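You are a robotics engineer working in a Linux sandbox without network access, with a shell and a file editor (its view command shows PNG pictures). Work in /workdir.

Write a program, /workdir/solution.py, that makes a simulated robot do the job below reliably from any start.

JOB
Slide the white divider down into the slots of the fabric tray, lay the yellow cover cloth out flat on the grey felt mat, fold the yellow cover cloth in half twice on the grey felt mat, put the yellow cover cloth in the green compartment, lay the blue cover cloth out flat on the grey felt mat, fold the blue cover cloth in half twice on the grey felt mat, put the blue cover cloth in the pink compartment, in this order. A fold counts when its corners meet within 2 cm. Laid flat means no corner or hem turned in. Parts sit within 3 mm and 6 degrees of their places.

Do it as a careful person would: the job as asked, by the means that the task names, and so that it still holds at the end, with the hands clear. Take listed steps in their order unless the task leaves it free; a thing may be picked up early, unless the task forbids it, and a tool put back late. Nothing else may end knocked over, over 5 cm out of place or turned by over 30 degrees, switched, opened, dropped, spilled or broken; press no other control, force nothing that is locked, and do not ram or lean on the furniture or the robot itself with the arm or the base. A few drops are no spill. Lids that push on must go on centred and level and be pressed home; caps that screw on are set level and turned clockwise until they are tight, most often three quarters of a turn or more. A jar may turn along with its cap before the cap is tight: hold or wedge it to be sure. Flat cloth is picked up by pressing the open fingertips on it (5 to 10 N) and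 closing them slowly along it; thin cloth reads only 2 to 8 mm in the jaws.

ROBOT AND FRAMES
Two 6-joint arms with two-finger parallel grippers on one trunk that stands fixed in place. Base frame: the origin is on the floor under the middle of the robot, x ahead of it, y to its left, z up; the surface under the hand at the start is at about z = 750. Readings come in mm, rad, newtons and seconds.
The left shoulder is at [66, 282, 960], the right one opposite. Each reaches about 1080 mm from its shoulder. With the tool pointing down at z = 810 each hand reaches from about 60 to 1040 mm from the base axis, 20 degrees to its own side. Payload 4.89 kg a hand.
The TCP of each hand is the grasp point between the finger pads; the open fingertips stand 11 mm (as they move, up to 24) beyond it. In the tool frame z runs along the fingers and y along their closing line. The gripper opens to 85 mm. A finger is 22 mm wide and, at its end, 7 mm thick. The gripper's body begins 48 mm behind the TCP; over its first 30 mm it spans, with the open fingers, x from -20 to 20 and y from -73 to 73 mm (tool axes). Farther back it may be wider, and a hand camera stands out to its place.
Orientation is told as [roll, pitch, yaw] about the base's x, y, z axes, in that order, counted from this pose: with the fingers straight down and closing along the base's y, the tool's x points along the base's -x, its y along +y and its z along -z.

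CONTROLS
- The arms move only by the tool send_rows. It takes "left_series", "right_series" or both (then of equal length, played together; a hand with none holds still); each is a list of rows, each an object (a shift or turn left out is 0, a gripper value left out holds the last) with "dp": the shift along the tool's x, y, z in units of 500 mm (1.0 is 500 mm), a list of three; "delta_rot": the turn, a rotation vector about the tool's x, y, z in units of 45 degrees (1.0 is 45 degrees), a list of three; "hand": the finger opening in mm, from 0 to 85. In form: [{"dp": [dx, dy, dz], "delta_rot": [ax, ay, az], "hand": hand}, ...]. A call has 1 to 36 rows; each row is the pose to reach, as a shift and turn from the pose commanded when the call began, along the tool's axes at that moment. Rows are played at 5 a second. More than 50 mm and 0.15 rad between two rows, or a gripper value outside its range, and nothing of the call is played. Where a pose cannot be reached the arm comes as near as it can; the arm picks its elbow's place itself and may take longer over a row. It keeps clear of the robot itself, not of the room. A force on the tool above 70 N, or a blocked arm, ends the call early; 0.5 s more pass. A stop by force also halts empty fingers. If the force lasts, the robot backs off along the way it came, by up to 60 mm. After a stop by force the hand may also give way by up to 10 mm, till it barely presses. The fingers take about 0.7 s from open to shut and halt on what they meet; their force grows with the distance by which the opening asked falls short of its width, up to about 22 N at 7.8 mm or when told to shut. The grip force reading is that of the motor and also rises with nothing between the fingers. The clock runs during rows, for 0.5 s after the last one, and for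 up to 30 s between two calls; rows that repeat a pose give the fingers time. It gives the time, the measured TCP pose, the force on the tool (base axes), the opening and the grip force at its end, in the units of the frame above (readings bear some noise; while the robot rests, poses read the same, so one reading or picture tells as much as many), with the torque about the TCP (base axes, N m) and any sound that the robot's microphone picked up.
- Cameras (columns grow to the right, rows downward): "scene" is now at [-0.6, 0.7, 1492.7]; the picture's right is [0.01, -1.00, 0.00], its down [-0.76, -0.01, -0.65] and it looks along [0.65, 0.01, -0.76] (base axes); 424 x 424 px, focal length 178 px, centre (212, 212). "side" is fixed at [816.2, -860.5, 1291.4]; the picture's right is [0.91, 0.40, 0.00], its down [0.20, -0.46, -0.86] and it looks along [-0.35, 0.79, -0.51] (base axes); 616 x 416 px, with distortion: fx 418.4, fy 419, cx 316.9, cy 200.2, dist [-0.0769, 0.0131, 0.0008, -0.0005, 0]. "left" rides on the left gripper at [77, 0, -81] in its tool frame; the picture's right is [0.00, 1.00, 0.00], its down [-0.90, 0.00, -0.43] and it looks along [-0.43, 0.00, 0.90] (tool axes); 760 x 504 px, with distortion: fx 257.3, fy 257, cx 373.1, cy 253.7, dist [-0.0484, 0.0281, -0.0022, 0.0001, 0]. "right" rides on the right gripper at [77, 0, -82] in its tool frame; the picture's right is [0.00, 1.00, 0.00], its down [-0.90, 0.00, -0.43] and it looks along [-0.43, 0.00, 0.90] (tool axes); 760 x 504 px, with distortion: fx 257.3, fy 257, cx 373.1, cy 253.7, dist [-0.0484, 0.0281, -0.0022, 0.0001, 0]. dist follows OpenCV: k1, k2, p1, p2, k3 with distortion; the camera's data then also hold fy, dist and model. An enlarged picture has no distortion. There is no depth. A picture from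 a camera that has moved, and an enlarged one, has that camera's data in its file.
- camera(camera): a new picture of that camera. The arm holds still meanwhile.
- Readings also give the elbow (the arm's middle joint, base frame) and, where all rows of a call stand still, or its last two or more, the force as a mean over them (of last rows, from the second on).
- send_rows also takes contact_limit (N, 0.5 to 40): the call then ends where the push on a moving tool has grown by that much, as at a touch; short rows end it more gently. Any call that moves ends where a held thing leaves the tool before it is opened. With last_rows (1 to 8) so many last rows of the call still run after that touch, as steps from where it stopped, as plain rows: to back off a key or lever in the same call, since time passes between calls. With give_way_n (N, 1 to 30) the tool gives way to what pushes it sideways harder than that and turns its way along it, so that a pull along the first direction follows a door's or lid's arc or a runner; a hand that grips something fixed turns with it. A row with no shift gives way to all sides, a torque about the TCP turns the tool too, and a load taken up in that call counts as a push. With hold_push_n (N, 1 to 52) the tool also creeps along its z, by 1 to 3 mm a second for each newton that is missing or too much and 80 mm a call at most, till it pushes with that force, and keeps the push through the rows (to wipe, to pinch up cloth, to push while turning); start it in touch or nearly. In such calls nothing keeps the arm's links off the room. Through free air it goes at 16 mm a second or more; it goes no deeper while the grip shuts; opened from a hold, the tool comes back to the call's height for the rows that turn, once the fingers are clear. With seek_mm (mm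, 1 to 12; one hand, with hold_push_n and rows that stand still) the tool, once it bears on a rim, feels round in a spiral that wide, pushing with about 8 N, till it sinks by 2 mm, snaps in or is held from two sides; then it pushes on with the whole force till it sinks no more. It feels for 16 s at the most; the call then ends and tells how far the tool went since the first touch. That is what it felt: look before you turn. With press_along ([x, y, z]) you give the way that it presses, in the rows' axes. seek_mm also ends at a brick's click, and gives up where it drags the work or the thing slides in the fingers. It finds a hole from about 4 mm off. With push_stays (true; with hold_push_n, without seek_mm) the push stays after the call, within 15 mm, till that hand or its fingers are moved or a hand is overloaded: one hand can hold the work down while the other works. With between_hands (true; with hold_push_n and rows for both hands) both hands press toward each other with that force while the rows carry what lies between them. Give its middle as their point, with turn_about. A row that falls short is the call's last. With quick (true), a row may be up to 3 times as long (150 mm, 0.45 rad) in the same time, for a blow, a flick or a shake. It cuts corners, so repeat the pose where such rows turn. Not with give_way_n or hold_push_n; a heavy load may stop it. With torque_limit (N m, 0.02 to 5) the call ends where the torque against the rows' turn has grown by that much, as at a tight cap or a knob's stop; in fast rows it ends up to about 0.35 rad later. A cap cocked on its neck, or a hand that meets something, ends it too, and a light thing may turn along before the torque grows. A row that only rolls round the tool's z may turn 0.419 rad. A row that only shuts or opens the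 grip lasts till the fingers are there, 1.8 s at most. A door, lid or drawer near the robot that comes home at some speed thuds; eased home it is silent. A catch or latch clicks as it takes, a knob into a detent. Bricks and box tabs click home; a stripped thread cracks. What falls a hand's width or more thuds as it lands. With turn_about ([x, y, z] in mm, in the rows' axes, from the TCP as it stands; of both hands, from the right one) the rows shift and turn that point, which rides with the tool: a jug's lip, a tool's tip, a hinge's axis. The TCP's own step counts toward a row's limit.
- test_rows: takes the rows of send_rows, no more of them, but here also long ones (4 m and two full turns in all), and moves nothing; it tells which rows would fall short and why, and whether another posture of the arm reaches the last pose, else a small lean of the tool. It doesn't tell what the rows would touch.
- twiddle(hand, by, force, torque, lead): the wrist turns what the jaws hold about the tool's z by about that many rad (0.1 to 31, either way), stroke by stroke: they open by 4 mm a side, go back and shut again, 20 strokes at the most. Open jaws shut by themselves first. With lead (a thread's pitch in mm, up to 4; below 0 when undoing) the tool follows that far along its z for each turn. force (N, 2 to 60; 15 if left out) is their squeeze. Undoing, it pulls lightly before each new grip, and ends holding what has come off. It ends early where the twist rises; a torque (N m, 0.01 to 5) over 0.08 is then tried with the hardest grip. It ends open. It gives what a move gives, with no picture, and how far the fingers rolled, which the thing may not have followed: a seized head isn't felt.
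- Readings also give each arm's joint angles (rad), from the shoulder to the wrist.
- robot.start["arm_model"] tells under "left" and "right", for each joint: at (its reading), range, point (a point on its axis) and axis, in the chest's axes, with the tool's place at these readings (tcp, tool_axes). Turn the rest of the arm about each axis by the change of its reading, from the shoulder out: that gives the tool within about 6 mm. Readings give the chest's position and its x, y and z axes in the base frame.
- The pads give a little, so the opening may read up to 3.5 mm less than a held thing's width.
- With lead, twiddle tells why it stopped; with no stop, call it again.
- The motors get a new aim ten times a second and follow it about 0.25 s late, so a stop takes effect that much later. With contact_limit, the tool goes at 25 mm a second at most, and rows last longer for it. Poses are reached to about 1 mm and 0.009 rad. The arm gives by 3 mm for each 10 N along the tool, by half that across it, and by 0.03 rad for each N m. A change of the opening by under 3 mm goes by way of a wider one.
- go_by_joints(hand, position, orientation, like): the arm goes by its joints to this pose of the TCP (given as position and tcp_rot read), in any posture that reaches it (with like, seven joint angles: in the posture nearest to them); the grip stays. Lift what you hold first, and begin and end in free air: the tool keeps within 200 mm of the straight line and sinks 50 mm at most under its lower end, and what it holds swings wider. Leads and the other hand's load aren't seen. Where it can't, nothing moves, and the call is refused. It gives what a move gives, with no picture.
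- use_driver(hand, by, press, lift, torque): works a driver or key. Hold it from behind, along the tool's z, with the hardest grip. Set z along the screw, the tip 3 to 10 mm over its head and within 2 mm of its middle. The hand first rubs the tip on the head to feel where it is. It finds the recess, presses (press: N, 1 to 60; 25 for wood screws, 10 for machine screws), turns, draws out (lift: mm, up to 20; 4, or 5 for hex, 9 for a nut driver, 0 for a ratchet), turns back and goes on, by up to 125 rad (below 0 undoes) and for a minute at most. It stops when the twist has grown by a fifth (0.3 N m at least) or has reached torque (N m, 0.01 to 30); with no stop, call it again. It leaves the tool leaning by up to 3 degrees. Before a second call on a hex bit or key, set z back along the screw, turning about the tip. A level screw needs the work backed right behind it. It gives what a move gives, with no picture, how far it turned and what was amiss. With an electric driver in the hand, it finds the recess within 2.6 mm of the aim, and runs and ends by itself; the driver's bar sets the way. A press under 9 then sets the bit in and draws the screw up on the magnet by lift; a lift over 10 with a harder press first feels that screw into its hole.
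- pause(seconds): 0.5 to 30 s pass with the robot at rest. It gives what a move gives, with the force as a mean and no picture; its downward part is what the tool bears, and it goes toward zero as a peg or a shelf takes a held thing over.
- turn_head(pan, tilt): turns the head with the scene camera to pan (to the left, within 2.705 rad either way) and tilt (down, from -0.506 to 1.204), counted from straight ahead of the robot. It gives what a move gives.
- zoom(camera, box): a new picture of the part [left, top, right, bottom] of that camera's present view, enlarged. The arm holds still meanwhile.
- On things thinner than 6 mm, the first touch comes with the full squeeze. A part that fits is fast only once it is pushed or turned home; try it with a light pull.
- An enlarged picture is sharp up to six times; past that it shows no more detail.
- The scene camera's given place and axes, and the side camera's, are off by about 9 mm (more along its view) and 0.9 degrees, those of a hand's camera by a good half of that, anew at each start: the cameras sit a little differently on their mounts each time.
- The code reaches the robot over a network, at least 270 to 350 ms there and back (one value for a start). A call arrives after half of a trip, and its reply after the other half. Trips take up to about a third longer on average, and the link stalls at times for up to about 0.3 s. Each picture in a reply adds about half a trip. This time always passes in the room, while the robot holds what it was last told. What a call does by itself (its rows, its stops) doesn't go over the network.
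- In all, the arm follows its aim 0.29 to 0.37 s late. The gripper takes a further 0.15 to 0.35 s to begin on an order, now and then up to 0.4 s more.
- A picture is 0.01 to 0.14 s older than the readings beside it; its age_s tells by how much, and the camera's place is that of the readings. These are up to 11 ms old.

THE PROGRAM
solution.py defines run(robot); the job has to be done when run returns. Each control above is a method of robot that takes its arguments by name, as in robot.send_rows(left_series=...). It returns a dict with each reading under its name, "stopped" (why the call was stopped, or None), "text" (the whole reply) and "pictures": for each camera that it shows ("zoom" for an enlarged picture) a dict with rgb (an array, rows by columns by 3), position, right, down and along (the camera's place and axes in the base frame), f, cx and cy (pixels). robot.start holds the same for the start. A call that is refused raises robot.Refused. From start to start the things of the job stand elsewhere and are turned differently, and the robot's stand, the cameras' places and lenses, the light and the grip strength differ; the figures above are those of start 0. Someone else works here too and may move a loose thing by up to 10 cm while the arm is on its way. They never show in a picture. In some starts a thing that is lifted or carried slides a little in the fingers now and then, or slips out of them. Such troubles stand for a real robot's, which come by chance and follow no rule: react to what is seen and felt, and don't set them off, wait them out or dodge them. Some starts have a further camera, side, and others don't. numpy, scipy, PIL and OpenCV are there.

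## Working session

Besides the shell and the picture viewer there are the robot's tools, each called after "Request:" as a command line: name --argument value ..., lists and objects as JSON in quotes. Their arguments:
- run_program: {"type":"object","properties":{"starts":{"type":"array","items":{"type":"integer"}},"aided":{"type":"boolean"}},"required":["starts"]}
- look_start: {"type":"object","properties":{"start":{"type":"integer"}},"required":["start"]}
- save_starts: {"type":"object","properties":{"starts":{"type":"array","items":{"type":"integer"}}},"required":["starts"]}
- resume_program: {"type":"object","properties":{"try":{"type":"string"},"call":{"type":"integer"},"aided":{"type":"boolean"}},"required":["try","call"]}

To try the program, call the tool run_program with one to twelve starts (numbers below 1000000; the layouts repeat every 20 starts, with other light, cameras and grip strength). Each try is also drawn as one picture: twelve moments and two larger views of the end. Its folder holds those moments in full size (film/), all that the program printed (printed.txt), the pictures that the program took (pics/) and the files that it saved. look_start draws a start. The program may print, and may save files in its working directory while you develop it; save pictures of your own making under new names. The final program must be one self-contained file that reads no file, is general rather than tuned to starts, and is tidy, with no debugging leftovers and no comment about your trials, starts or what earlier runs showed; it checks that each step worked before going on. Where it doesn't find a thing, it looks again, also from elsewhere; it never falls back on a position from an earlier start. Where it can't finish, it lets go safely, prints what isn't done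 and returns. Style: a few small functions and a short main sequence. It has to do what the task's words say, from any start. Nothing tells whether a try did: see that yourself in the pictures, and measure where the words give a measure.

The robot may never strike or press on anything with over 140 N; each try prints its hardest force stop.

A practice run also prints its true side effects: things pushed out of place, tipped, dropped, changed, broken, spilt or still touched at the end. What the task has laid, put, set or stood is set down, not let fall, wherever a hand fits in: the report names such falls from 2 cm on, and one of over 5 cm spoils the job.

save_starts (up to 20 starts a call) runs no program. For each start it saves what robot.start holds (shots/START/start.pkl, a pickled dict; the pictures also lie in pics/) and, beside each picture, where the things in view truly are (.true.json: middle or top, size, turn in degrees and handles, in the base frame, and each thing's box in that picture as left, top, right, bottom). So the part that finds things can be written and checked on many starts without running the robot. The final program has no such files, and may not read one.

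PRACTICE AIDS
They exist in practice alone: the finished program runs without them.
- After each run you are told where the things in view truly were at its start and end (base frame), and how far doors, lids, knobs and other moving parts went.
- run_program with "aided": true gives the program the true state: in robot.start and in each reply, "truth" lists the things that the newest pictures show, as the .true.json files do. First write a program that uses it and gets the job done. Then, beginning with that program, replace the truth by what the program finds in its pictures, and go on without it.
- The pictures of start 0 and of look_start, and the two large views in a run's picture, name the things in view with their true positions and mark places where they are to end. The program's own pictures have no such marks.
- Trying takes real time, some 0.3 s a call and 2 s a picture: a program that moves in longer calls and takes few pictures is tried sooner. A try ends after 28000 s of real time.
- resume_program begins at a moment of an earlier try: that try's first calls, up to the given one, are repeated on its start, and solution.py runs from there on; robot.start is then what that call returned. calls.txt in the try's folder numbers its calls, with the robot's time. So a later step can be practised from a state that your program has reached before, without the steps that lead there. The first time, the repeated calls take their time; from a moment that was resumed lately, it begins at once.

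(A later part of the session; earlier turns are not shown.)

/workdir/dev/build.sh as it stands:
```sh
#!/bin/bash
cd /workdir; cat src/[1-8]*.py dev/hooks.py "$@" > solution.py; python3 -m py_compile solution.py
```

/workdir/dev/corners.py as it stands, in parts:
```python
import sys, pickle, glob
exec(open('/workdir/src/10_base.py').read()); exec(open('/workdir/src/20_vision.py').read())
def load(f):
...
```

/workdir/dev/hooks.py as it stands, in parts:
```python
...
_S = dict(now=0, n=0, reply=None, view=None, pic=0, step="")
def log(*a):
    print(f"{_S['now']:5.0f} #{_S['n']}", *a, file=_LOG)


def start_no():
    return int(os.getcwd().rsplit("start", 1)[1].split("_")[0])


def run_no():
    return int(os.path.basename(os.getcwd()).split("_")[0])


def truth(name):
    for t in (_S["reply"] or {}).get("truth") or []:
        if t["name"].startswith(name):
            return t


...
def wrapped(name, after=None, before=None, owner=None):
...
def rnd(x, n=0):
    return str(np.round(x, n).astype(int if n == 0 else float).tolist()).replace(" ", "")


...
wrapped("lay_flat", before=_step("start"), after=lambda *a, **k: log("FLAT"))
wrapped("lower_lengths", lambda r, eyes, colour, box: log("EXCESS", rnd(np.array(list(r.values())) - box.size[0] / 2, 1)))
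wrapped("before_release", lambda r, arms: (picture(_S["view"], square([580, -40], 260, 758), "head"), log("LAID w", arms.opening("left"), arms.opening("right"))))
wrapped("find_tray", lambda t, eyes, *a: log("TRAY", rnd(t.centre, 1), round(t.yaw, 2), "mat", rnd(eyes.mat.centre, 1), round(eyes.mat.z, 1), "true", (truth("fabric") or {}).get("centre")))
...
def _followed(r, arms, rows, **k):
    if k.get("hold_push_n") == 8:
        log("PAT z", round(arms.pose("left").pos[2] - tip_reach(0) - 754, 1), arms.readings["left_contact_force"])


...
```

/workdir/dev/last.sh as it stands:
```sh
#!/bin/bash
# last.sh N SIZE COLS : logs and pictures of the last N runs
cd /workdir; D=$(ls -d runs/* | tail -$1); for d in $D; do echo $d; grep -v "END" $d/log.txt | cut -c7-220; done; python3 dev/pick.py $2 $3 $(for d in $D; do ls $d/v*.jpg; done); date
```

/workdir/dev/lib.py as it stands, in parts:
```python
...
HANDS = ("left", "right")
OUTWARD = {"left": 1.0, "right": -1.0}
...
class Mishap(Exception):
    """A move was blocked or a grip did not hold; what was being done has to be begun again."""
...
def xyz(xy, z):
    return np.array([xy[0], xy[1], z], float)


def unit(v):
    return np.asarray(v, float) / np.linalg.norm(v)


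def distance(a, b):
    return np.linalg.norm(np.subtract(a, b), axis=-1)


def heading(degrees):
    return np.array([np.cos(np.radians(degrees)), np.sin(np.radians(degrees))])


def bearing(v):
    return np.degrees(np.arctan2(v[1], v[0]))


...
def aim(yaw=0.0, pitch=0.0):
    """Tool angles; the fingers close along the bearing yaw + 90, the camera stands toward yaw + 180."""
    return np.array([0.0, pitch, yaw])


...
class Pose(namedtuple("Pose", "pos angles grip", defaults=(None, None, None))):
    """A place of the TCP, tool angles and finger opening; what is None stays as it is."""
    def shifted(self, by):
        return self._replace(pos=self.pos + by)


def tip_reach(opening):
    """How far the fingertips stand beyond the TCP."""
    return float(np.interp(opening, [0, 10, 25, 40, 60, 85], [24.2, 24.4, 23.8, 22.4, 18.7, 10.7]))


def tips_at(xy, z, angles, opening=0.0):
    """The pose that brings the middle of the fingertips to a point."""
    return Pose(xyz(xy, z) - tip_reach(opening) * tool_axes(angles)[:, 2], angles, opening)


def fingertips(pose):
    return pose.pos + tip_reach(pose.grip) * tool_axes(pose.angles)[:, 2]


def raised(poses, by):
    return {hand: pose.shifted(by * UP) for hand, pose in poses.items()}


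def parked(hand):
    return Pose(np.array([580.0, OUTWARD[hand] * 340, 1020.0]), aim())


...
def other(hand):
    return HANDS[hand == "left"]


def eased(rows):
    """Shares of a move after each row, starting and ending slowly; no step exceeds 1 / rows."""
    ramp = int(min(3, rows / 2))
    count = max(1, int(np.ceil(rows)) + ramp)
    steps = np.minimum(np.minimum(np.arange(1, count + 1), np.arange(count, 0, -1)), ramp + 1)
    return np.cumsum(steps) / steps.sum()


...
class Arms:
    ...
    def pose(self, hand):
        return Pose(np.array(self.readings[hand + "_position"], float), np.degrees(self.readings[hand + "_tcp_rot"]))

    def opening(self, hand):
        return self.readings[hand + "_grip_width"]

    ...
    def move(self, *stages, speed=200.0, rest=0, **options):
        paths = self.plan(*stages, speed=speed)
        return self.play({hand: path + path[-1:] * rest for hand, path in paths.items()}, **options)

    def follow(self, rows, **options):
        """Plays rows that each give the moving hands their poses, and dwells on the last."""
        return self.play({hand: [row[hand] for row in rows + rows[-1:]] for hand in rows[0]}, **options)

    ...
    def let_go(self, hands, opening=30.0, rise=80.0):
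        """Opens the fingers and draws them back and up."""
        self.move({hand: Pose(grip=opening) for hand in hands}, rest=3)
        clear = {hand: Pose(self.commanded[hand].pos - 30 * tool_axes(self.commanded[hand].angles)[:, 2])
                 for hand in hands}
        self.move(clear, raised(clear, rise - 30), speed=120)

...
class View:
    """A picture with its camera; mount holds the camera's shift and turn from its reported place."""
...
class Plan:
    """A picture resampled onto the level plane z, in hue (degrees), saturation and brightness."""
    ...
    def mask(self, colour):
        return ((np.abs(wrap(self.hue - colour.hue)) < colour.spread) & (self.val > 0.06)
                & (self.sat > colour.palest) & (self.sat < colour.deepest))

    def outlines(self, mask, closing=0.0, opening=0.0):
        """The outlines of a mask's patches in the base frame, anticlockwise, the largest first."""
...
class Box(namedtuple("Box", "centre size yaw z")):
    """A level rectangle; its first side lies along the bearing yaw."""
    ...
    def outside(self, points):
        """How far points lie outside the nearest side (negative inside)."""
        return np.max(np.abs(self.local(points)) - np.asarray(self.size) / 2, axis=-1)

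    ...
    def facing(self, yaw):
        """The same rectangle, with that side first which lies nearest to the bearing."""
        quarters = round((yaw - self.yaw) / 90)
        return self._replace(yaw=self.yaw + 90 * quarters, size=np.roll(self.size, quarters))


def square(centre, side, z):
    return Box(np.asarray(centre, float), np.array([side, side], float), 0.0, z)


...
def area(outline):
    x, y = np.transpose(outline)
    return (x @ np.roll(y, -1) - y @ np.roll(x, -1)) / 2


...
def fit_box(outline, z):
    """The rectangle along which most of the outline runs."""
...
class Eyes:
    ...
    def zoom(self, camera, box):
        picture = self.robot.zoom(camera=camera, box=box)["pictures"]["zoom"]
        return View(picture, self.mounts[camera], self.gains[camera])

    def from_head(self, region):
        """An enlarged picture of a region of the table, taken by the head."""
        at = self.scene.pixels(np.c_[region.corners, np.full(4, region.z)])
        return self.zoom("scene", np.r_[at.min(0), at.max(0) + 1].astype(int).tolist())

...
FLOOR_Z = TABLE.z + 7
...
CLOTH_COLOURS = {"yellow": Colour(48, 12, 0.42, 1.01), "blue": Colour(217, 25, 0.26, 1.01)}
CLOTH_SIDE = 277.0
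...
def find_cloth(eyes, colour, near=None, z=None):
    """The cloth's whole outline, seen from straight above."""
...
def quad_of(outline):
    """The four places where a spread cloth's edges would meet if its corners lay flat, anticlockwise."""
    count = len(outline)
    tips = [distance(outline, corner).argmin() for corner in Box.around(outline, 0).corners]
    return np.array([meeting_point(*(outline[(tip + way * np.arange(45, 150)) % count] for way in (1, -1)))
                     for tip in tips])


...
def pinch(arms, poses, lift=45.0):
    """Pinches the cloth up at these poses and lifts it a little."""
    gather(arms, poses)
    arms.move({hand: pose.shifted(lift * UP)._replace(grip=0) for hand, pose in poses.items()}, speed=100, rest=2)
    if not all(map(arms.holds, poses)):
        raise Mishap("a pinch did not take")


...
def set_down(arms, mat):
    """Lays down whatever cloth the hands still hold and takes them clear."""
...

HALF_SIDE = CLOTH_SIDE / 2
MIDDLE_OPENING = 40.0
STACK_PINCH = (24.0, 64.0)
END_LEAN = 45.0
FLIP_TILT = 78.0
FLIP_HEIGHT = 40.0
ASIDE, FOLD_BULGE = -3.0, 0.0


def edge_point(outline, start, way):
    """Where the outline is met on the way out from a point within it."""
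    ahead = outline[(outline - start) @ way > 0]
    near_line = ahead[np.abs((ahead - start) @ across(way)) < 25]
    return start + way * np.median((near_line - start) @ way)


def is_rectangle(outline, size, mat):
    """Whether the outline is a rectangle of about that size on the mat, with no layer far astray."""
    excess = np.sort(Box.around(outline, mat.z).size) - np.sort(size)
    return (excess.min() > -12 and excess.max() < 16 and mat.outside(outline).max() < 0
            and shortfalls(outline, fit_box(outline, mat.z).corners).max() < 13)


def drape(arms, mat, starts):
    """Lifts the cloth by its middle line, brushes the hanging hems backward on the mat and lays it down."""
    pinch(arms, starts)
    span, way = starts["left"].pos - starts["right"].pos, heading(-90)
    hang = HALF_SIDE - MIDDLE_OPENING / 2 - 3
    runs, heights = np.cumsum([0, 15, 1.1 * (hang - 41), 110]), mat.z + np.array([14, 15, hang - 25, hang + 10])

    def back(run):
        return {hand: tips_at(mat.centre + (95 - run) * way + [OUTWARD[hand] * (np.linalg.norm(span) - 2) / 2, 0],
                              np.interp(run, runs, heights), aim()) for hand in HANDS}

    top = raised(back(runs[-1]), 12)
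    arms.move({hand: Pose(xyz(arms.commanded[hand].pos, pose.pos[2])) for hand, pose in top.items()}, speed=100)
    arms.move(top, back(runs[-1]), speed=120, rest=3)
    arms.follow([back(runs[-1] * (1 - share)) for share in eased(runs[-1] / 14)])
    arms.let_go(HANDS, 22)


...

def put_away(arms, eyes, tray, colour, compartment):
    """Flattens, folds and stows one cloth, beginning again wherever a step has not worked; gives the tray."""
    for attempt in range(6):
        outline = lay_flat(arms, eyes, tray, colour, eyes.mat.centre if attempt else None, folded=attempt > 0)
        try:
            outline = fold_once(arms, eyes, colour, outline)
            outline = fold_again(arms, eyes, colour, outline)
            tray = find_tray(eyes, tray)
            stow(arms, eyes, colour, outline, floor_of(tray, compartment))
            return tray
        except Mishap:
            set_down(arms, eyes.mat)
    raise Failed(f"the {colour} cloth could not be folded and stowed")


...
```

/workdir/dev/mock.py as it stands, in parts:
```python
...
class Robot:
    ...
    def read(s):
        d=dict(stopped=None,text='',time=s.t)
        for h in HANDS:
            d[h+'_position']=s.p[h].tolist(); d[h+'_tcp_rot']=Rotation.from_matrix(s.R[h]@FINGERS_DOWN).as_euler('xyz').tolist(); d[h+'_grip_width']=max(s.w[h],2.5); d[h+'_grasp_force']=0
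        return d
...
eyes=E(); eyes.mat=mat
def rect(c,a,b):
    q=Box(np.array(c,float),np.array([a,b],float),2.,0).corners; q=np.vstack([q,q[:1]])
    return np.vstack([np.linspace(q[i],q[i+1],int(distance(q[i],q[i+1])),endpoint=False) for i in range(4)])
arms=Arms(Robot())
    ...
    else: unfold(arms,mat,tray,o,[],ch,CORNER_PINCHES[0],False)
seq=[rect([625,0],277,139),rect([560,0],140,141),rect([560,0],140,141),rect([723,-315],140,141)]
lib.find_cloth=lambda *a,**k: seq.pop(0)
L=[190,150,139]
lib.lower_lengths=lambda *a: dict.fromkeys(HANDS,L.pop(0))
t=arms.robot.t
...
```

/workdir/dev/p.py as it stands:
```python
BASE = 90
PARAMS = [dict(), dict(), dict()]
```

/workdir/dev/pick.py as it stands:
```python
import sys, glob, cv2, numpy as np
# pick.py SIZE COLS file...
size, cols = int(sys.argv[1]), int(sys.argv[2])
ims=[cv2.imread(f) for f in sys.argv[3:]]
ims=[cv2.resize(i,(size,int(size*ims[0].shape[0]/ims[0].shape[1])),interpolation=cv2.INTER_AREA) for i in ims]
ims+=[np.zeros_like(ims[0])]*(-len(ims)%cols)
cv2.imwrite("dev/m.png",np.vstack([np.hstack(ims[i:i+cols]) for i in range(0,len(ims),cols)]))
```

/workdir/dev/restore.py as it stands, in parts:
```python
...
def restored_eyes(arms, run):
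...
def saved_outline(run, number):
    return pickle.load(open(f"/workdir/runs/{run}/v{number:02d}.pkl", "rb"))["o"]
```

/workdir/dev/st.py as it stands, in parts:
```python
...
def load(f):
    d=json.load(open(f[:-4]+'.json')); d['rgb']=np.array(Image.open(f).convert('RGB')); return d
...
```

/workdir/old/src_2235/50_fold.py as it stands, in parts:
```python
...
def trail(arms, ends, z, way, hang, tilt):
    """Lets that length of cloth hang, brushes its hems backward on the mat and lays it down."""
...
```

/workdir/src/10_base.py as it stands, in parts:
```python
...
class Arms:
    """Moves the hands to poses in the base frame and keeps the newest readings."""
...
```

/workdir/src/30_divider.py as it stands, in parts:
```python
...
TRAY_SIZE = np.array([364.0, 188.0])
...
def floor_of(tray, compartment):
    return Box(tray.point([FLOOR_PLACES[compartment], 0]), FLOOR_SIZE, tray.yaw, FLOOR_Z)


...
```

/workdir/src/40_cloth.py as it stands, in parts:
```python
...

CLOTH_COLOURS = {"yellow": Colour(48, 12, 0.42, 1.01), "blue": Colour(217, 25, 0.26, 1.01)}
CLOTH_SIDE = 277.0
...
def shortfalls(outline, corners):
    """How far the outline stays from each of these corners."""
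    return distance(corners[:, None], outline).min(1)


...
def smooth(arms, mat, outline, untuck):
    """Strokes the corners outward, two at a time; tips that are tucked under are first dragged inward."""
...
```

View /workdir/dev/m.png

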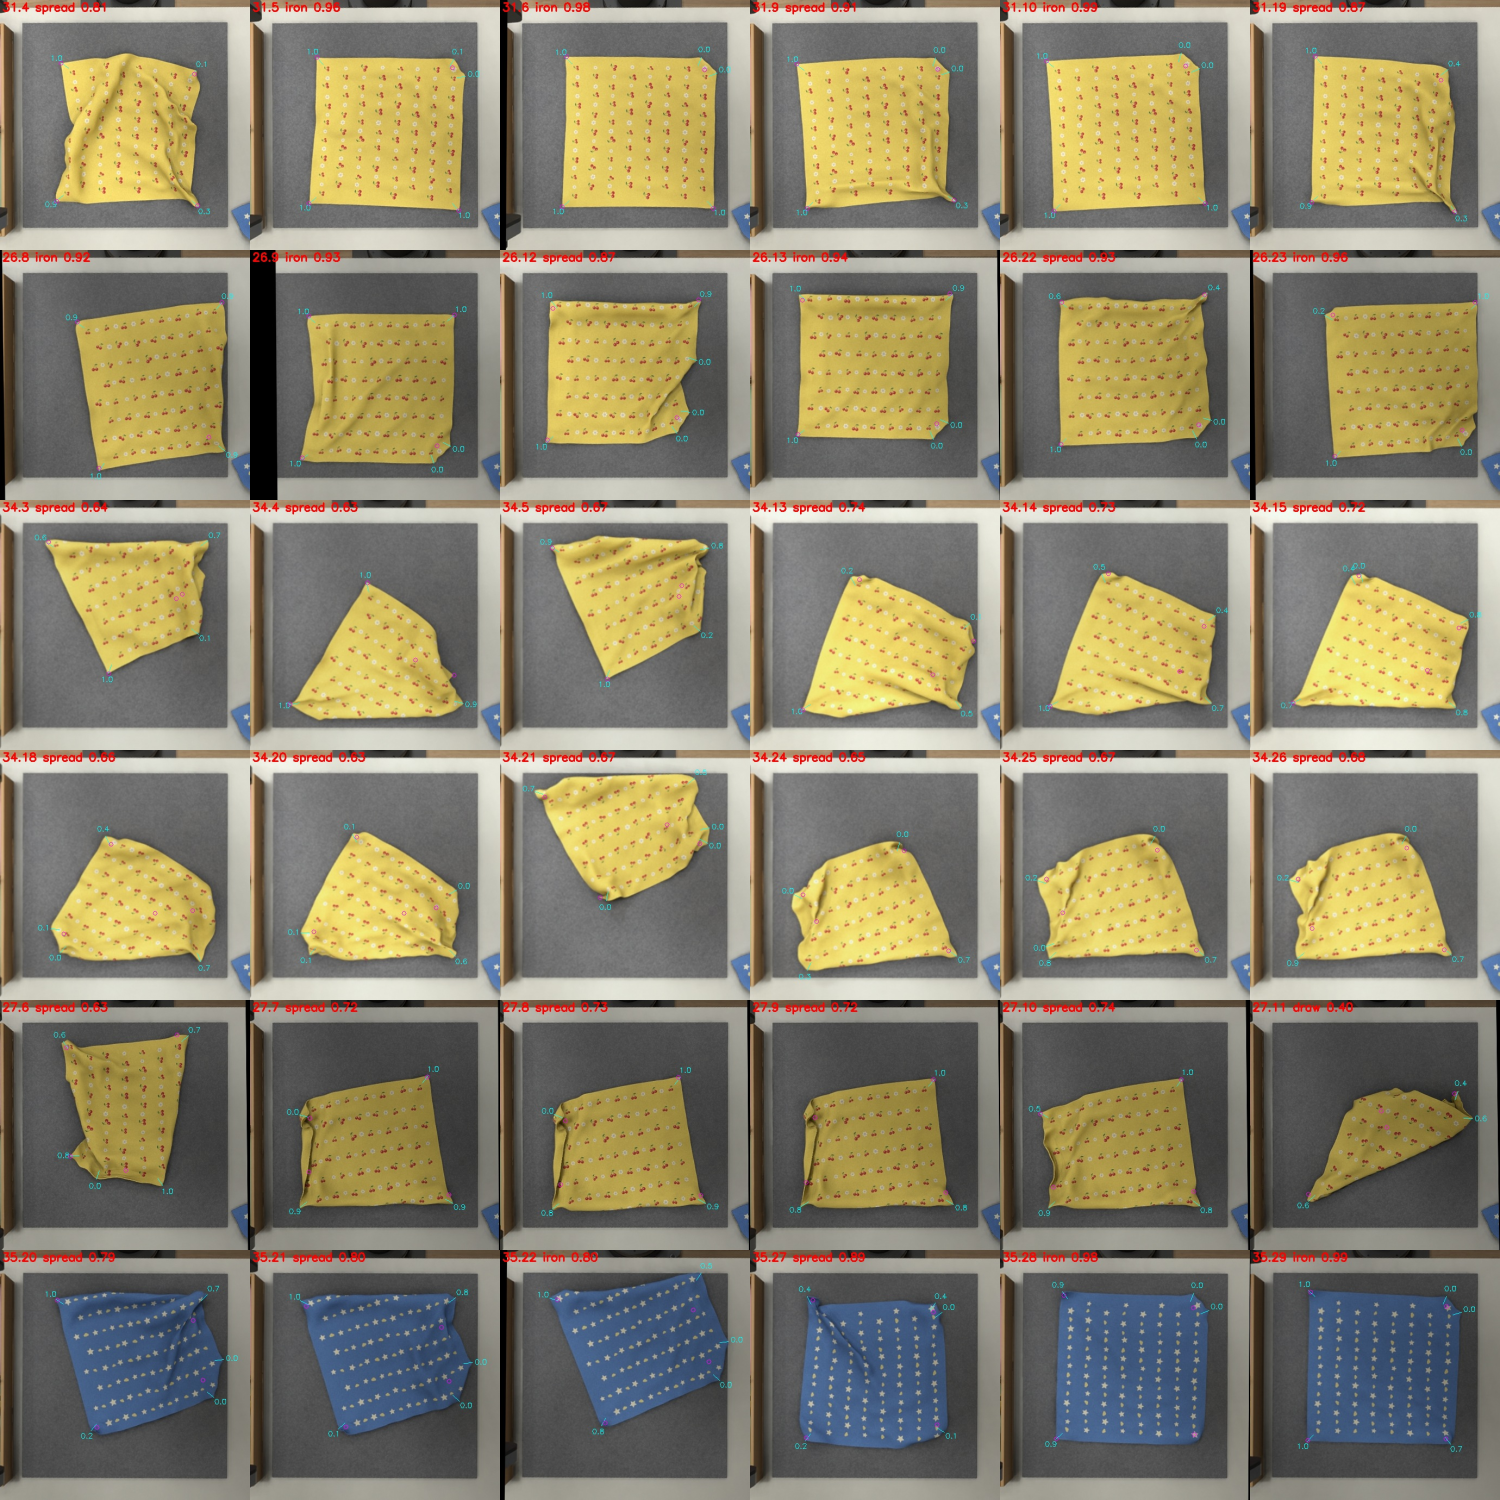

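```bash
cd /workdir && cat dev/restore.py dev/t.sh dev/h0.py; sed -n '1,30p' dev/u1.py; sed -n '96,103p' runs/093_start31/calls.txt | cut -c1-100; grep -c . runs/093_start31/calls.txt; grep "PINCH\|STRETCH" runs/093_start34/log.txt | head -12 | cut -c1-110; python3 dev/pick.py 400 3 runs/093_start34/v0{1,2}.jpg runs/093_start24/v01.jpg
```

```text
import glob
from PIL import Image

def load_picture(path):
    d = json.load(open(path[:-3] + "json")); d["rgb"] = np.asarray(Image.open(path).convert("RGB"))
    return d

def restored_eyes(arms, run):
    folder = f"/workdir/runs/{run}"
    eyes = Eyes.__new__(Eyes); eyes.arms, eyes.robot = arms, arms and arms.robot
    cache = folder + "/eyes.pkl"
    if not os.path.exists(cache):
        mat = find_mat(View(load_picture(folder + "/pics/000_scene.png"))); mounts, gains = {}, {}
        for hand in HANDS:
            pics = [load_picture(f) for f in sorted(glob.glob(f"{folder}/pics/*_{hand}.png"))[1:6]]
            mounts[hand], mat = fit_mount(pics, mat)
            grey = np.median(Plan(View(pics[-1], mounts[hand]), mat.sized(300, 300), step=4.0).rgb.reshape(-1, 3), axis=0)
            gains[hand] = grey.mean() / grey
        pickle.dump((mounts, gains, tuple(mat)), open(cache, "wb"))
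    eyes.mounts, eyes.gains, mat = pickle.load(open(cache, "rb")); eyes.mat = Box(*mat)
    eyes.scene = View(load_picture(folder + "/pics/000_scene.png")); eyes.mounts["scene"] = np.zeros(6); eyes.gains["scene"] = grey_gains(eyes.scene, eyes.mat)
    return eyes


def snap(arms, camera, box, tag):
    im = np.ascontiguousarray(np.asarray(arms.robot.zoom(camera=camera, box=list(box))["pictures"]["zoom"]["rgb"])[..., ::-1])
    h, w = im.shape[:2]; m = min(h, w)
    im = cv2.resize(im[(h - m) // 2:(h + m) // 2, (w - m) // 2:(w + m) // 2], (460, 460))
    _S["pic"] += 1
    cv2.putText(im, f"{start_no()}.{_S['pic']} {tag}", (4, 20), 0, 0.7, (0, 0, 255), 2)
    cv2.imwrite(f"v{_S['pic']:02d}.jpg", im)


def side_snap(arms, point, half, tag):
    if "side" not in _S:
        _S["side"] = View(load_picture(glob.glob(f"/workdir/runs/03*_start{start_no()}/pics/000_side.png")[0]))
    v = _S["side"]; c = v.pixels(np.array(point, float)); r = half * v.focal[0] / distance(point, v.pos)
    snap(arms, "side", [int(c[0] - 1.48 * r), int(c[1] - r), int(c[0] + 1.48 * r), int(c[1] + r)], tag)


def saved_outline(run, number):
    return pickle.load(open(f"/workdir/runs/{run}/v{number:02d}.pkl", "rb"))["o"]
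#!/bin/bash
# t.sh FILE 'dict(...), dict(...)' : one parameter set for each of the next runs
cd /workdir; N=$(ls runs | tail -1 | cut -c1-3); echo "BASE = $((10#$N + 1))
PARAMS = [$2]" > dev/p.py; dev/build.sh dev/restore.py dev/h0.py dev/$1.py dev/p.py

STATES = {2: ("049_start2", "035_start2", 1)}
def half_state(arms):
    k = start_no()
    if k in STATES and not globals().get("USE059"):
        run_, eyes_run, n = STATES[k]
    else:
        run_ = eyes_run = f"059_start{k}"
        n = [int(re.search(r"SEEN v(\d+)", l).group(1)) for l in open(f"/workdir/runs/{run_}/log.txt") if "after fold1" in l][0]
    d = pickle.load(open(f"/workdir/runs/{run_}/v{n:02d}.pkl", "rb"))
    _S["colour"] = d["colour"]
    return restored_eyes(arms, eyes_run), d["colour"], d["o"], d["tc"]

def tell(arms, tag, hand="left", box=(213, 130, 533, 400), pic=True):
    if pic: snap(arms, hand, box, tag)
    else: arms.robot.zoom(camera=hand, box=[100, 30, 660, 400])
    t = truth(_S["colour"])
    tip = fingertips(arms.pose("left")._replace(grip=0))
    log("CORNERS", tag, "tip", rnd(tip - [625, 0, 754]), t and rnd(np.array(t["own_corners"]) - [625, 0, 754]), "w", arms.opening("left"), arms.opening("right"))

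def drag(arms, mat, strokes, force=3.5, z0=4):
    def tips(share, height):
        return {hand: tips_at(a + share * (b - a), mat.z + height, aim(yaw)) for hand, (a, b, yaw) in strokes.items()}
    arms.move({**{hand: parked(hand) for hand in HANDS}, **tips(0, 60)})
    arms.move(tips(0, z0), speed=80)
    length = max(distance(a, b) for a, b, _ in strokes.values())
    rows = [tips(share, z0) for share in ([0, 0, 0] if force else []) + [*eased(length / 6), 1]]
    arms.play({hand: [row[hand] for row in rows] for hand in strokes}, **(dict(hold_push_n=force) if force else {}))
    arms.move(raised({hand: arms.commanded[hand] for hand in strokes}, 50))


@guarded
def run(robot):
    P = PARAMS[run_no() - BASE]; log("PARAMS", P)
    k = start_no(); run_ = f"059_start{k}"
    arms = Arms(robot); eyes = restored_eyes(arms, run_); mat = eyes.mat
    d = pickle.load(open(f"/workdir/runs/{run_}/v{P['v']:02d}.pkl", "rb")); outline, colour = d["o"], d["colour"]
    for kind, depth, travel, force, z0 in P["acts"]:
        _S["step"] = f"{kind}{depth}_{travel}"
        quad = quad_of(outline)
        if kind == "tip":
            i = distance(quad[:, None], outline).min(1).argmax(); inward = unit(quad.mean(0) - quad[i])
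            a = quad[i] + depth * inward
            drag(arms, mat, {hand_for(a): (a, a + travel * inward, wrap(bearing(inward), 180))}, force, z0)
        elif kind == "hem":
            i = P["edge"](quad); edge = quad[i] - quad[i - 1]; inward = across(unit(edge))
            strokes = {}
            for hand, t in zip(HANDS[::-1], P.get("at", (0.5,))):
                a = quad[i - 1] + t * edge + depth * inward
96 241.4 s send_rows
97 244.6 s send_rows
98 245.9 s send_rows
99 249.8 s send_rows
100 250.2 s zoom
101 255.4 s send_rows
102 257.4 s send_rows
103 260.6 s send_rows
500
  122 #57 PINCH draw l[576,204]y-41o42 w2.2 g29
  161 #69 PINCH spread l[537,-50]y21o60 w4.1 g6 r[761,-147]y-34o60 w2.7 g5
  168 #71 STRETCH 273 w 3.9 2.7
  202 #84 PINCH spread l[478,124]y-53o60 w2.2 g29 r[697,-41]y-19o60 w2.8 g5
  210 #86 STRETCH 326 w 2.2 2.8
  246 #99 PINCH spread l[764,131]y-104o60 w3.1 g9 r[562,-27]y16o60 w2.2 g29
  254 #101 STRETCH 290 w 3.1 2.2
  291 #113 PINCH spread l[707,-44]y-22o60 w3.1 g8 r[489,-138]y-123o60 w2.2 g11
  298 #115 STRETCH 244 w 3.1 2.2
  360 #137 PINCH spread l[759,52]y46o60 w1.4 g29 r[766,-169]y-41o45 w4.5 g7
  366 #139 STRETCH 229 w 1.4 4.2
  427 #161 PINCH spread l[760,37]y43o60 w2.2 g8 r[757,-177]y-47o45 w3.8 g6
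```

View /workdir/dev/m.png

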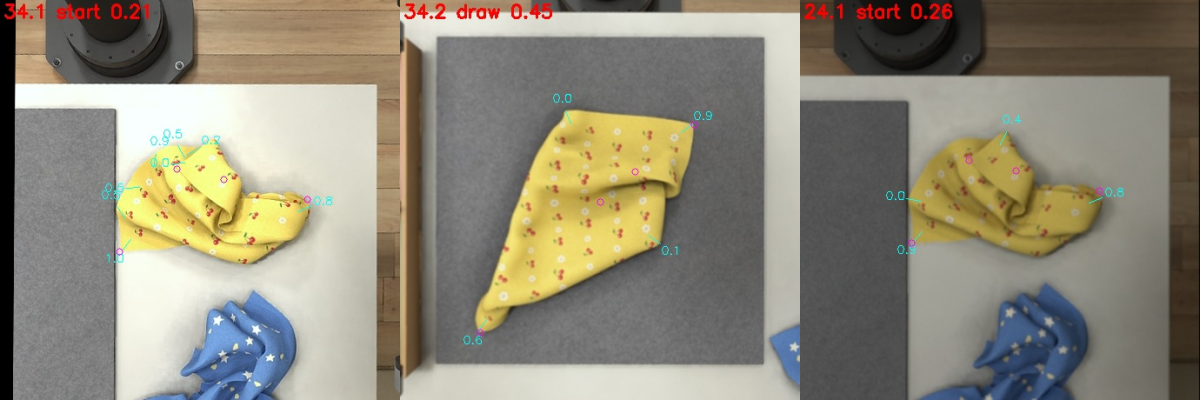

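```bash
cd /workdir && cp -r src old/src_0020 && cat > dev/col2.py <<'EOF'
import sys, glob, json; sys.path.insert(0,'dev')
from lib import *
from PIL import Image
for n in (34,31,24,26,29,35):
    im=cv2.imread(f'runs/093_start{n}/v01.jpg')[...,::-1].astype(np.float32)/255
    h,s,v=cv2.split(cv2.cvtColor(im,cv2.COLOR_RGB2HSV)); r=(slice(160,310),slice(130,360))
    m=(s[r]>0.25)&(h[r]>30)&(h[r]<80)
    print(n,'hue',np.percentile(h[r][m],[1,10,50,90,99]).round(),'sat',np.percentile(s[r][m],[1,10,50,90]).round(2),'val',np.percentile(v[r][m],[50,99]).round(2), 'floor',np.percentile(h[20:80,230:400],[50,99]).round(),np.percentile(s[20:80,230:400],[50,99]).round(2))
EOF
python3 dev/col2.py
python3 - <<'EOF'
p='/workdir/src/50_fold.py'; s=open(p).read()
head=s[:s.index('HALF_SIDE =')]
keep=s[s.index('def edge_point('):s.index('def drape(')]
new='''HALF_SIDE = CLOTH_SIDE / 2
MIDDLE_OPENING = 40.0
END_PINCH = (20.0, 64.0)
STACK_PINCH = (25.0, 70.0)
END_LEAN = 16.0
LAYING_HEIGHT = 16.0
BEYOND = 0.0


'''+keep+'''def trail(arms, ends, way, rise):
    """Lifts hanging cloth that high over these poses, brushes its hems backward and lays it down on a slope."""
    runs, rises = np.cumsum([0, 15, 1.1 * (rise - 37), 110]), [0, 1, rise - 35, rise]

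    def back(run):
        return {hand: pose.shifted(xyz(-run * way, np.interp(run, runs, rises))) for hand, pose in ends.items()}

    top = raised(back(runs[-1]), 12)
    arms.move({hand: Pose(xyz(arms.commanded[hand].pos, pose.pos[2])) for hand, pose in top.items()}, speed=100)
    arms.move(top, back(runs[-1]), speed=120, rest=3)
    arms.follow([back(runs[-1] * (1 - share)) for share in eased(runs[-1] / 14)])


def fold_once(arms, eyes, colour, outline):
    """Lifts the cloth by its middle line and lays it down halved, with its open edge to the left."""
    mat, quad = eyes.mat, quad_of(outline)
    near, *_, far = sorted((quad + np.roll(quad, 1, 0)) / 2, key=lambda middle: middle[0])
    line, way = unit(far - near), heading(-90)
    starts = {hand: tips_at(edge_point(outline, (near + far) / 2, side * line) - 13 * side * line,
                            mat.z + 4, aim(bearing(line)), MIDDLE_OPENING) for hand, side in OUTWARD.items()}
    pinch(arms, starts)
    span = distance(starts["left"].pos, starts["right"].pos) - 2
    trail(arms, {hand: tips_at(mat.centre + 95 * way + [side * span / 2, 0], mat.z + 14, aim())
                 for hand, side in OUTWARD.items()}, way, HALF_SIDE - MIDDLE_OPENING / 2 - 7)
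    arms.let_go(HANDS, 22)
    outline = find_cloth(eyes, colour, mat.centre)
    if not is_rectangle(outline, (CLOTH_SIDE, HALF_SIDE), mat):
        raise Mishap("the first fold came out askew")
    return outline


def inward_for(hand, yaw):
    """The way into folded cloth from that hand's corner of its near end."""
    return heading(yaw - 45 * OUTWARD[hand])


def near_corner(outline, hand, yaw):
    return outline[np.argmin(outline @ inward_for(hand, yaw))]


def holding_end(left, span, yaw, z):
    """Both hands, leaning apart, on the near end of folded cloth; left is the place of the left fingertips."""
    return {hand: tips_at(left - (hand == "right") * span * heading(yaw + 90), z,
                          aim(bearing(inward_for(hand, yaw)), -END_LEAN)) for hand in HANDS}


def take_end(arms, mat, outline, pinch_size):
    """Pinches all layers at both corners of the folded cloth's near end; gives the hands' distance."""
    (depth, opening), yaw = pinch_size, fit_box(outline, mat.z).facing(0).yaw
    left, right = (near_corner(outline, hand, yaw) + depth * inward_for(hand, yaw) for hand in HANDS)
    holds = holding_end(left, distance(left, right), bearing(left - right) - 90, mat.z + 9)
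    arms.move({"right": holds["right"].shifted([0, -110, 110])})
    pinch(arms, {"left": tips_at(left, mat.z + 5, aim(holds["left"].angles[2]), opening)}, lift=4)
    arms.move({"left": holds["left"]}, speed=40)
    pinch(arms, {"right": tips_at(right + 4 * inward_for("right", yaw), mat.z + 8, holds["right"].angles, opening)}, lift=4)
    if not arms.holds("left"):
        raise Mishap("a pinch did not take")
    return distance(left, right)


def take_end_surely(arms, eyes, colour, outline, pinch_size):
    for _ in range(3):
        try:
            return take_end(arms, eyes.mat, outline, pinch_size)
        except Mishap:
            set_down(arms, eyes.mat)
            outline = find_cloth(eyes, colour, eyes.mat.centre)
    raise Mishap("the end of the folded cloth could not be taken")


def corner_below(arms, eyes, hand, colour):
    """The near corner of the cloth that lies below a hand, as that hand's camera sees it."""
    plan = Plan(eyes.wide(hand), square(arms.pose(hand).pos[:2], 260, eyes.mat.z + 4))
    for outline in plan.outlines(plan.mask(CLOTH_COLOURS[colour]), closing=5, opening=3)[:1]:
        return near_corner(outline, hand, 0)
    raise Mishap("the lower half of the cloth is not in sight")


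def pat(arms, hand, tip, inward, z):
    """Presses the loose corners down on each other."""
    over, above, on = ({hand: tips_at(tip + depth * inward, z + height, aim(bearing(inward)))}
                       for depth, height in ((30, 90), (28, 36), (14, 14)))
    arms.move({**over, other(hand): parked(other(hand))})
    arms.move(above, on, speed=80)
    arms.follow([on] * 7, hold_push_n=8)
    arms.move(over)


def fold_again(arms, eyes, colour, outline):
    """Lifts the halved cloth by one end, lays the other end down and draws the held end back over it."""
    mat, depth = eyes.mat, END_PINCH[0]
    span = take_end_surely(arms, eyes, colour, outline, END_PINCH)
    grip = mat.centre + [-75, span / 2]

    def over(run, height, yaw=0.0):
        return holding_end(grip + run * heading(yaw), span, yaw, mat.z + height)

    trail(arms, over(200, 90), heading(0), CLOTH_SIDE - 95)
    probe(arms, eyes, "trailed")
    arms.move(over(150, 90), over(100, 84), over(55, 58), speed=80, rest=2)
    left, right = (corner_below(arms, eyes, hand, colour) for hand in HANDS)
    probe(arms, eyes, "measured")
    yaw = np.clip(bearing(left - right) - 90, -12, 12)
    grip = left + (depth - BEYOND) * inward_for("left", yaw)
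    arms.move(over(15, 34, yaw), over(0, LAYING_HEIGHT, yaw), speed=50, rest=2)
    probe(arms, eyes, "laid")
    arms.let_go(HANDS, 24)
    outline = find_cloth(eyes, colour, mat.centre)
    pat(arms, "left", near_corner(outline, "left", yaw), inward_for("left", yaw), mat.z)
    outline = find_cloth(eyes, colour, mat.centre)
    if not is_rectangle(outline, (HALF_SIDE, HALF_SIDE), mat):
        raise Mishap("the second fold came out askew")
    return outline


def probe(arms, eyes, tag):
    pass


def stow(arms, eyes, colour, outline, floor):
    """Carries the folded cloth by its loose end and lays it into the compartment."""
    span = take_end_surely(arms, eyes, colour, outline, STACK_PINCH)
    yaw = floor.facing(0).yaw
    hang = HALF_SIDE - STACK_PINCH[0] / np.sqrt(2)
    grip = floor.centre + (HALF_SIDE / 2 - hang - 3) * heading(yaw) + span / 2 * heading(yaw + 90)

    def over(run, height):
        return holding_end(grip + run * heading(yaw), span, yaw, FLOOR_Z + height)

    clear = raised(arms.commanded, hang + 60)
    arms.move({hand: pose.shifted([90, 0, 0]) for hand, pose in clear.items()}, over(hang - 8, hang + 70), speed=110, rest=3)
    arms.move(over(hang - 8, hang + 6), speed=80, rest=1)
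    probe(arms, eyes, "hanging")
    arms.follow([over((hang - 8) * (1 - t), 18 + (hang - 12) * (1 - t) * (1 + 0.4 * t)) for t in eased(12)])
    arms.let_go(HANDS, 24)
    outline = find_cloth(eyes, colour, floor.centre, FLOOR_Z + 10)
    pat(arms, "right", near_corner(outline, "left", yaw), inward_for("left", yaw), FLOOR_Z)
    outline = find_cloth(eyes, colour, floor.centre, FLOOR_Z + 10)
    if floor.outside(outline).max() > 12 or area(outline) < 0.7 * HALF_SIDE ** 2:
        raise Mishap("the cloth does not lie in its compartment")


'''
open(p,'w').write(head+new+s[s.index('def put_away('):])
p='/workdir/src/20_vision.py'; s=open(p).read()
s=s.replace('''    def from_head(self, region):''','''    def wide(self, camera):
        return View(self.robot.camera(camera=camera)["pictures"][camera], self.mounts[camera], self.gains[camera])

    def from_head(self, region):''')
open(p,'w').write(s)
p='/workdir/dev/hooks.py'; s=open(p).read()
s='\n'.join(l for l in s.split('\n') if not l.startswith(('wrapped("lower_lengths"','wrapped("before_release"')))
s=s.replace('''log("PAT z", round(arms.pose("left").pos[2] - tip_reach(0) - 754, 1), arms.readings["left_contact_force"])''','''log("PAT z", [round(arms.pose(h).pos[2] - tip_reach(0) - 754, 1) for h in rows[0]])''')
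s+='''

def keep(view, tag):
    im = np.ascontiguousarray(view.rgb[..., ::-1]); h, w = im.shape[:2]; m = min(h, w)
    im = cv2.resize(im[(h - m) // 2:(h + m) // 2, (w - m) // 2:(w + m) // 2], (460, 460))
    _S["pic"] += 1
    cv2.putText(im, f"{start_no()}.{_S['pic']} {tag}", (4, 20), 0, 0.7, (0, 0, 255), 2)
    cv2.imwrite(f"v{_S['pic']:02d}.jpg", im)


def probe(arms, eyes, tag):
    keep(eyes.zoom("left", [123, 40, 623, 440]), tag)
    t = truth(_S["colour"]); tip = fingertips(arms.pose("left")._replace(grip=0))
    log("PROBE", tag, "tip", rnd(tip), t and rnd(np.array(t["own_corners"]) - [*tip[:2], 754]), "w", arms.opening("left"), arms.opening("right"))


wrapped("find_cloth", before=lambda eyes, colour, *a: _S.update(colour=colour))
wrapped("corner_below", lambda c, arms, eyes, hand, colour: log("BELOW", hand, rnd(c - fingertips(arms.pose("left")._replace(grip=0))[:2])))
'''
open(p,'w').write(s)
EOF
cat src/*.py > dev/lib.py; python3 - <<'EOF'
p='/workdir/dev/mock.py'; s=open(p).read()
s=s.replace("[:150]]","[:20]]").replace("rect([723,-315],140,141)]","rect([723,-315],140,141),rect([723,-315],140,141)]")
s=s.replace("lib.lower_lengths=lambda *a: dict.fromkeys(HANDS,L.pop(0))","lib.corner_below=lambda a,e,h,c: np.array([538.,-15+70*OUTWARD[h]])")
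open(p,'w').write(s)
EOF
python3 dev/mock.py
```

```text
34 hue [35. 46. 52. 63. 70.] sat [0.28 0.43 0.52 0.62] val [0.96 1.  ] floor [34. 37.] [0.34 0.41]
31 hue [33. 45. 48. 50. 55.] sat [0.28 0.48 0.57 0.63] val [0.8  0.93] floor [32. 35.] [0.36 0.41]
24 hue [33. 43. 47. 49. 53.] sat [0.28 0.49 0.59 0.65] val [0.64 0.73] floor [34. 34.] [0.38 0.43]
26 hue [33. 44. 47. 49. 53.] sat [0.28 0.48 0.58 0.64] val [0.69 0.8 ] floor [32. 35.] [0.38 0.42]
29 hue [34. 44. 47. 50. 54.] sat [0.28 0.5  0.58 0.64] val [0.75 0.86] floor [32. 35.] [0.38 0.44]
35 hue [34. 43. 47. 49. 55.] sat [0.29 0.5  0.59 0.65] val [0.63 0.74] floor [31. 36.] [0.37 0.44]
20
24.199999999999932
80.29999999999973
130.7999999999995
ok
```

```bash
cd /workdir && sed -i 's/Colour(48, 12, 0.42, 1.01)/Colour(55, 18, 0.41, 1.01)/' src/40_cloth.py && cat > dev/u2.py <<'EOF'

def tip_state(arms, eyes, tag, base, inward):
    keep(eyes.zoom("left", [223, 130, 523, 400]), tag)
    tc = np.array(truth(_S["colour"])["own_corners"]); c = tc[distance(tc[:, :2], base).argmin()]
    tip = fingertips(arms.pose("left")._replace(grip=0))
    log("TIP", tag, "beyond fingers", round((tip[:2] - c[:2]) @ inward), "z", round(c[2] - 754), "fingers z", round(tip[2] - 754), "w", arms.opening("left"))

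def lift_untuck(arms, eyes, outline, depth, opening, lift, travel, lean=0):
    mat = eyes.mat; quad = quad_of(outline); i = shortfalls(outline, quad).argmax(); inward = unit(quad.mean(0) - quad[i])
    a = quad[i] + depth * inward; ang = aim(bearing(inward))
    pinch(arms, {"left": tips_at(a, mat.z + 4, ang, opening)}, lift=3); tip_state(arms, eyes, "pinched", quad[i], inward)
    arms.move({"left": tips_at(a, mat.z + lift, aim(bearing(inward), lean))}, speed=60, rest=6); tip_state(arms, eyes, "lifted", quad[i], inward)
    arms.move({"left": tips_at(a + travel / 2 * inward, mat.z + 14, ang)}, {"left": tips_at(a + travel * inward, mat.z + 6, ang)}, speed=40, rest=1); tip_state(arms, eyes, "dragged", quad[i], inward)
    arms.let_go(["left"], 30)

@guarded
def run(robot):
    P = PARAMS[run_no() - BASE]; log("PARAMS", P)
    arms = Arms(robot); eyes = restored_eyes(arms, "093_start31"); mat = eyes.mat; colour = _S["colour"] = "yellow"
    tray = Box(np.array([633.4, -314.8]), TRAY_SIZE, 0.2, FLOOR_Z)
    outline = saved_outline("093_start31", 5)
    for args in P["tries"]:
        _S["step"] = "lift"
        lift_untuck(arms, eyes, outline, *args)
        outline = find_cloth(eyes, colour, mat.centre)
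        smooth(arms, mat, outline, False)
        outline = find_cloth(eyes, colour, mat.centre)
        if shortfalls(outline, quad_of(outline)).max() < 6: break
    if P.get("fold"):
        _S["step"] = "fold1"
        with suppress(Mishap): fold_once(arms, eyes, colour, outline)
        outline = pickle.load(open(f"v{_S['pic']:02d}.pkl", "rb"))["o"]
        outline = fold_again(arms, eyes, colour, outline)
        stow(arms, eyes, colour, outline, floor_of(tray, "green"))
EOF
dev/t.sh u2 'dict(tries=[(46,44,35,40,0),(46,44,60,60,-25)], fold=True)'
```

```text
(no output)
```

Request:
resume_program --try "093_start31" --call 100 --aided true

```text
start 31: the program ran to its end; ended at 500 s after 95 calls; force stops 0; side effects: none; picture: runs/094_start31/film.png
truly, at the start (base frame, mm): white divider middle [610.0, -517.0, 779.0], turned 8.0 degrees; yellow cover cloth middle [556.0, 307.0, 767.0], its own corners [[517.0, 301.0, 752.0], [540.0, 397.0, 751.0], [505.0, 247.0, 774.0], [600.0, 181.0, 751.0]], 27% lying open; grey felt mat top [625.0, -15.0, 754.0], turned -90.0 degrees; green compartment top [723.0, -315.0, 757.0], turned -90.0 degrees; blue cover cloth middle [750.0, 308.0, 766.0], its own corners [[645.0, 335.0, 751.0], [712.0, 268.0, 751.0], [785.0, 182.0, 751.0], [804.0, 389.0, 751.0]], 35% lying open; pink compartment top [544.0, -315.0, 757.0], turned -90.0 degrees; fabric tray middle [633.0, -315.0, 770.0], turned -90.0 degrees
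truly, at the end (base frame, mm): white divider middle [634.0, -314.0, 780.0], turned -90.0 degrees; yellow cover cloth middle [664.0, -27.0, 764.0], its own corners [[596.0, 54.0, 755.0], [594.0, 41.0, 757.0], [629.0, -104.0, 765.0], [606.0, -41.0, 755.0]], 30% lying open; grey felt mat top [625.0, -15.0, 754.0], turned -90.0 degrees; green compartment top [723.0, -314.0, 757.0], turned -90.0 degrees; blue cover cloth middle [750.0, 308.0, 766.0], its own corners [[645.0, 335.0, 751.0], [712.0, 268.0, 751.0], [785.0, 182.0, 751.0], [804.0, 389.0, 751.0]], 35% lying open; pink compartment top [544.0, -315.0, 757.0], turned -90.0 degrees; fabric tray middle [634.0, -314.0, 770.0], turned -90.0 degrees
truly, parts that move: light switch rocker turns from -7 (shut) to 7 (open) degrees: 7 at the start, 7 to 7 on the way, 7 at the end
```

```bash
cd /workdir && dev/last.sh 1 300 5 | cut -c1-170
```

```text
runs/094_start31
#0 PARAMS {'tries': [(46, 44, 35, 40, 0), (46, 44, 60, 60, -25)], 'fold': True}
#5 PINCH lift l[536,114]y-46o44 w2.1 g32
#6 TIP pinched beyond fingers 25 z 12 fingers z 2 w 2.1
#8 TIP lifted beyond fingers 24 z 41 fingers z 31 w 2.1
#10 TIP dragged beyond fingers 22 z 15 fingers z 2 w 2.1
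#14 SEEN v4 yellow after lift A=0.82 sh[25,4,18,13] [271,140,255,238] | open 0.89 top 776 err[140,2,31,6] z[1,1,1,1]
#24 SEEN v5 yellow after iron A=0.79 | open 0.85 top 782
#29 PINCH lift l[610,68]y-61o44 w2.5 g31
#30 TIP pinched beyond fingers 27 z 1 fingers z 2 w 2.5
#32 TIP lifted beyond fingers 27 z 43 fingers z 55 w 2.5
#34 TIP dragged beyond fingers 30 z 6 fingers z 5 w 2.5
#38 SEEN v9 yellow after lift A=0.71 | open 0.76 top 788
#48 SEEN v10 yellow after iron A=0.74 | open 0.85 top 784
#54 PINCH fold1 l[763,-80]y-3o40 w2.6 g10 r[527,-66]y-3o40 w3.1 g7
#61 SEEN v11 yellow after fold1 A=0.56 box[282,161] around[305,170] short[16,29,5,6] dent-23 | open 0.59 top 774 GAPS [45,77]
#61 MISHAP fold_once the first fold came out askew w 21.6 85.2
#61 RESULT fold1 False
#68 PINCH fold2 l[525,11]y-54o64 w5.1 g19
#75 PINCH fold2 r[505,-110]y36o64 w2.7 g12
#79 PROBE trailed tip [749,47,843] [[-154,7,2],[-6,6,86],[-18,-147,24],[-143,-86,4]] w 4.3 2.7
#81 BELOW left [-9,9]
#82 BELOW right [12,-148]
#83 PROBE measured tip [604,47,811] [[-9,7,2],[-5,6,54],[22,-162,15],[2,-88,4]] w 4.3 2.7
#85 PROBE laid tip [611,43,770] [[-16,11,1],[-6,5,12],[17,-145,13],[-5,-84,2]] w 4.3 2.7
#89 SEEN v15 yellow after fold2 A=0.28 box[180,125] around[186,142] short[14,1,9,12] dent-11 | open 0.3 top 797 SPREAD 162 flat161 [[-11,67,5],[-11,51,10],[22,-91,15],[-1
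#92 PAT z [np.float64(3.0)]
#95 SEEN v16 yellow after fold2 A=0.29 box[180,126] around[186,142] short[12,1,10,13] dent-10 | open 0.3 top 797 SPREAD 162 flat161 [[-10,66,5],[-12,54,7],[23,-92,15],[0,
#95 MISHAP fold_again the second fold came out askew w 0.0 85.2
#95 RESULT fold2 False
#95 EXC Traceback (most recent call last):
 "solution.py", line 1276, in run
(Logged(robot))
^^^^^^^^^^^^^^^
 "solution.py", line 1498, in run
tline = fold_again(arms, eyes, colour, outline)
 "solution.py", line 1349, in w
= fn(*a, **k)
 "solution.py", line 1149, in fold_again
ise Mishap("the second fold came out askew")
ath>.Mishap: the second fold came out askew

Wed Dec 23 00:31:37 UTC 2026
```

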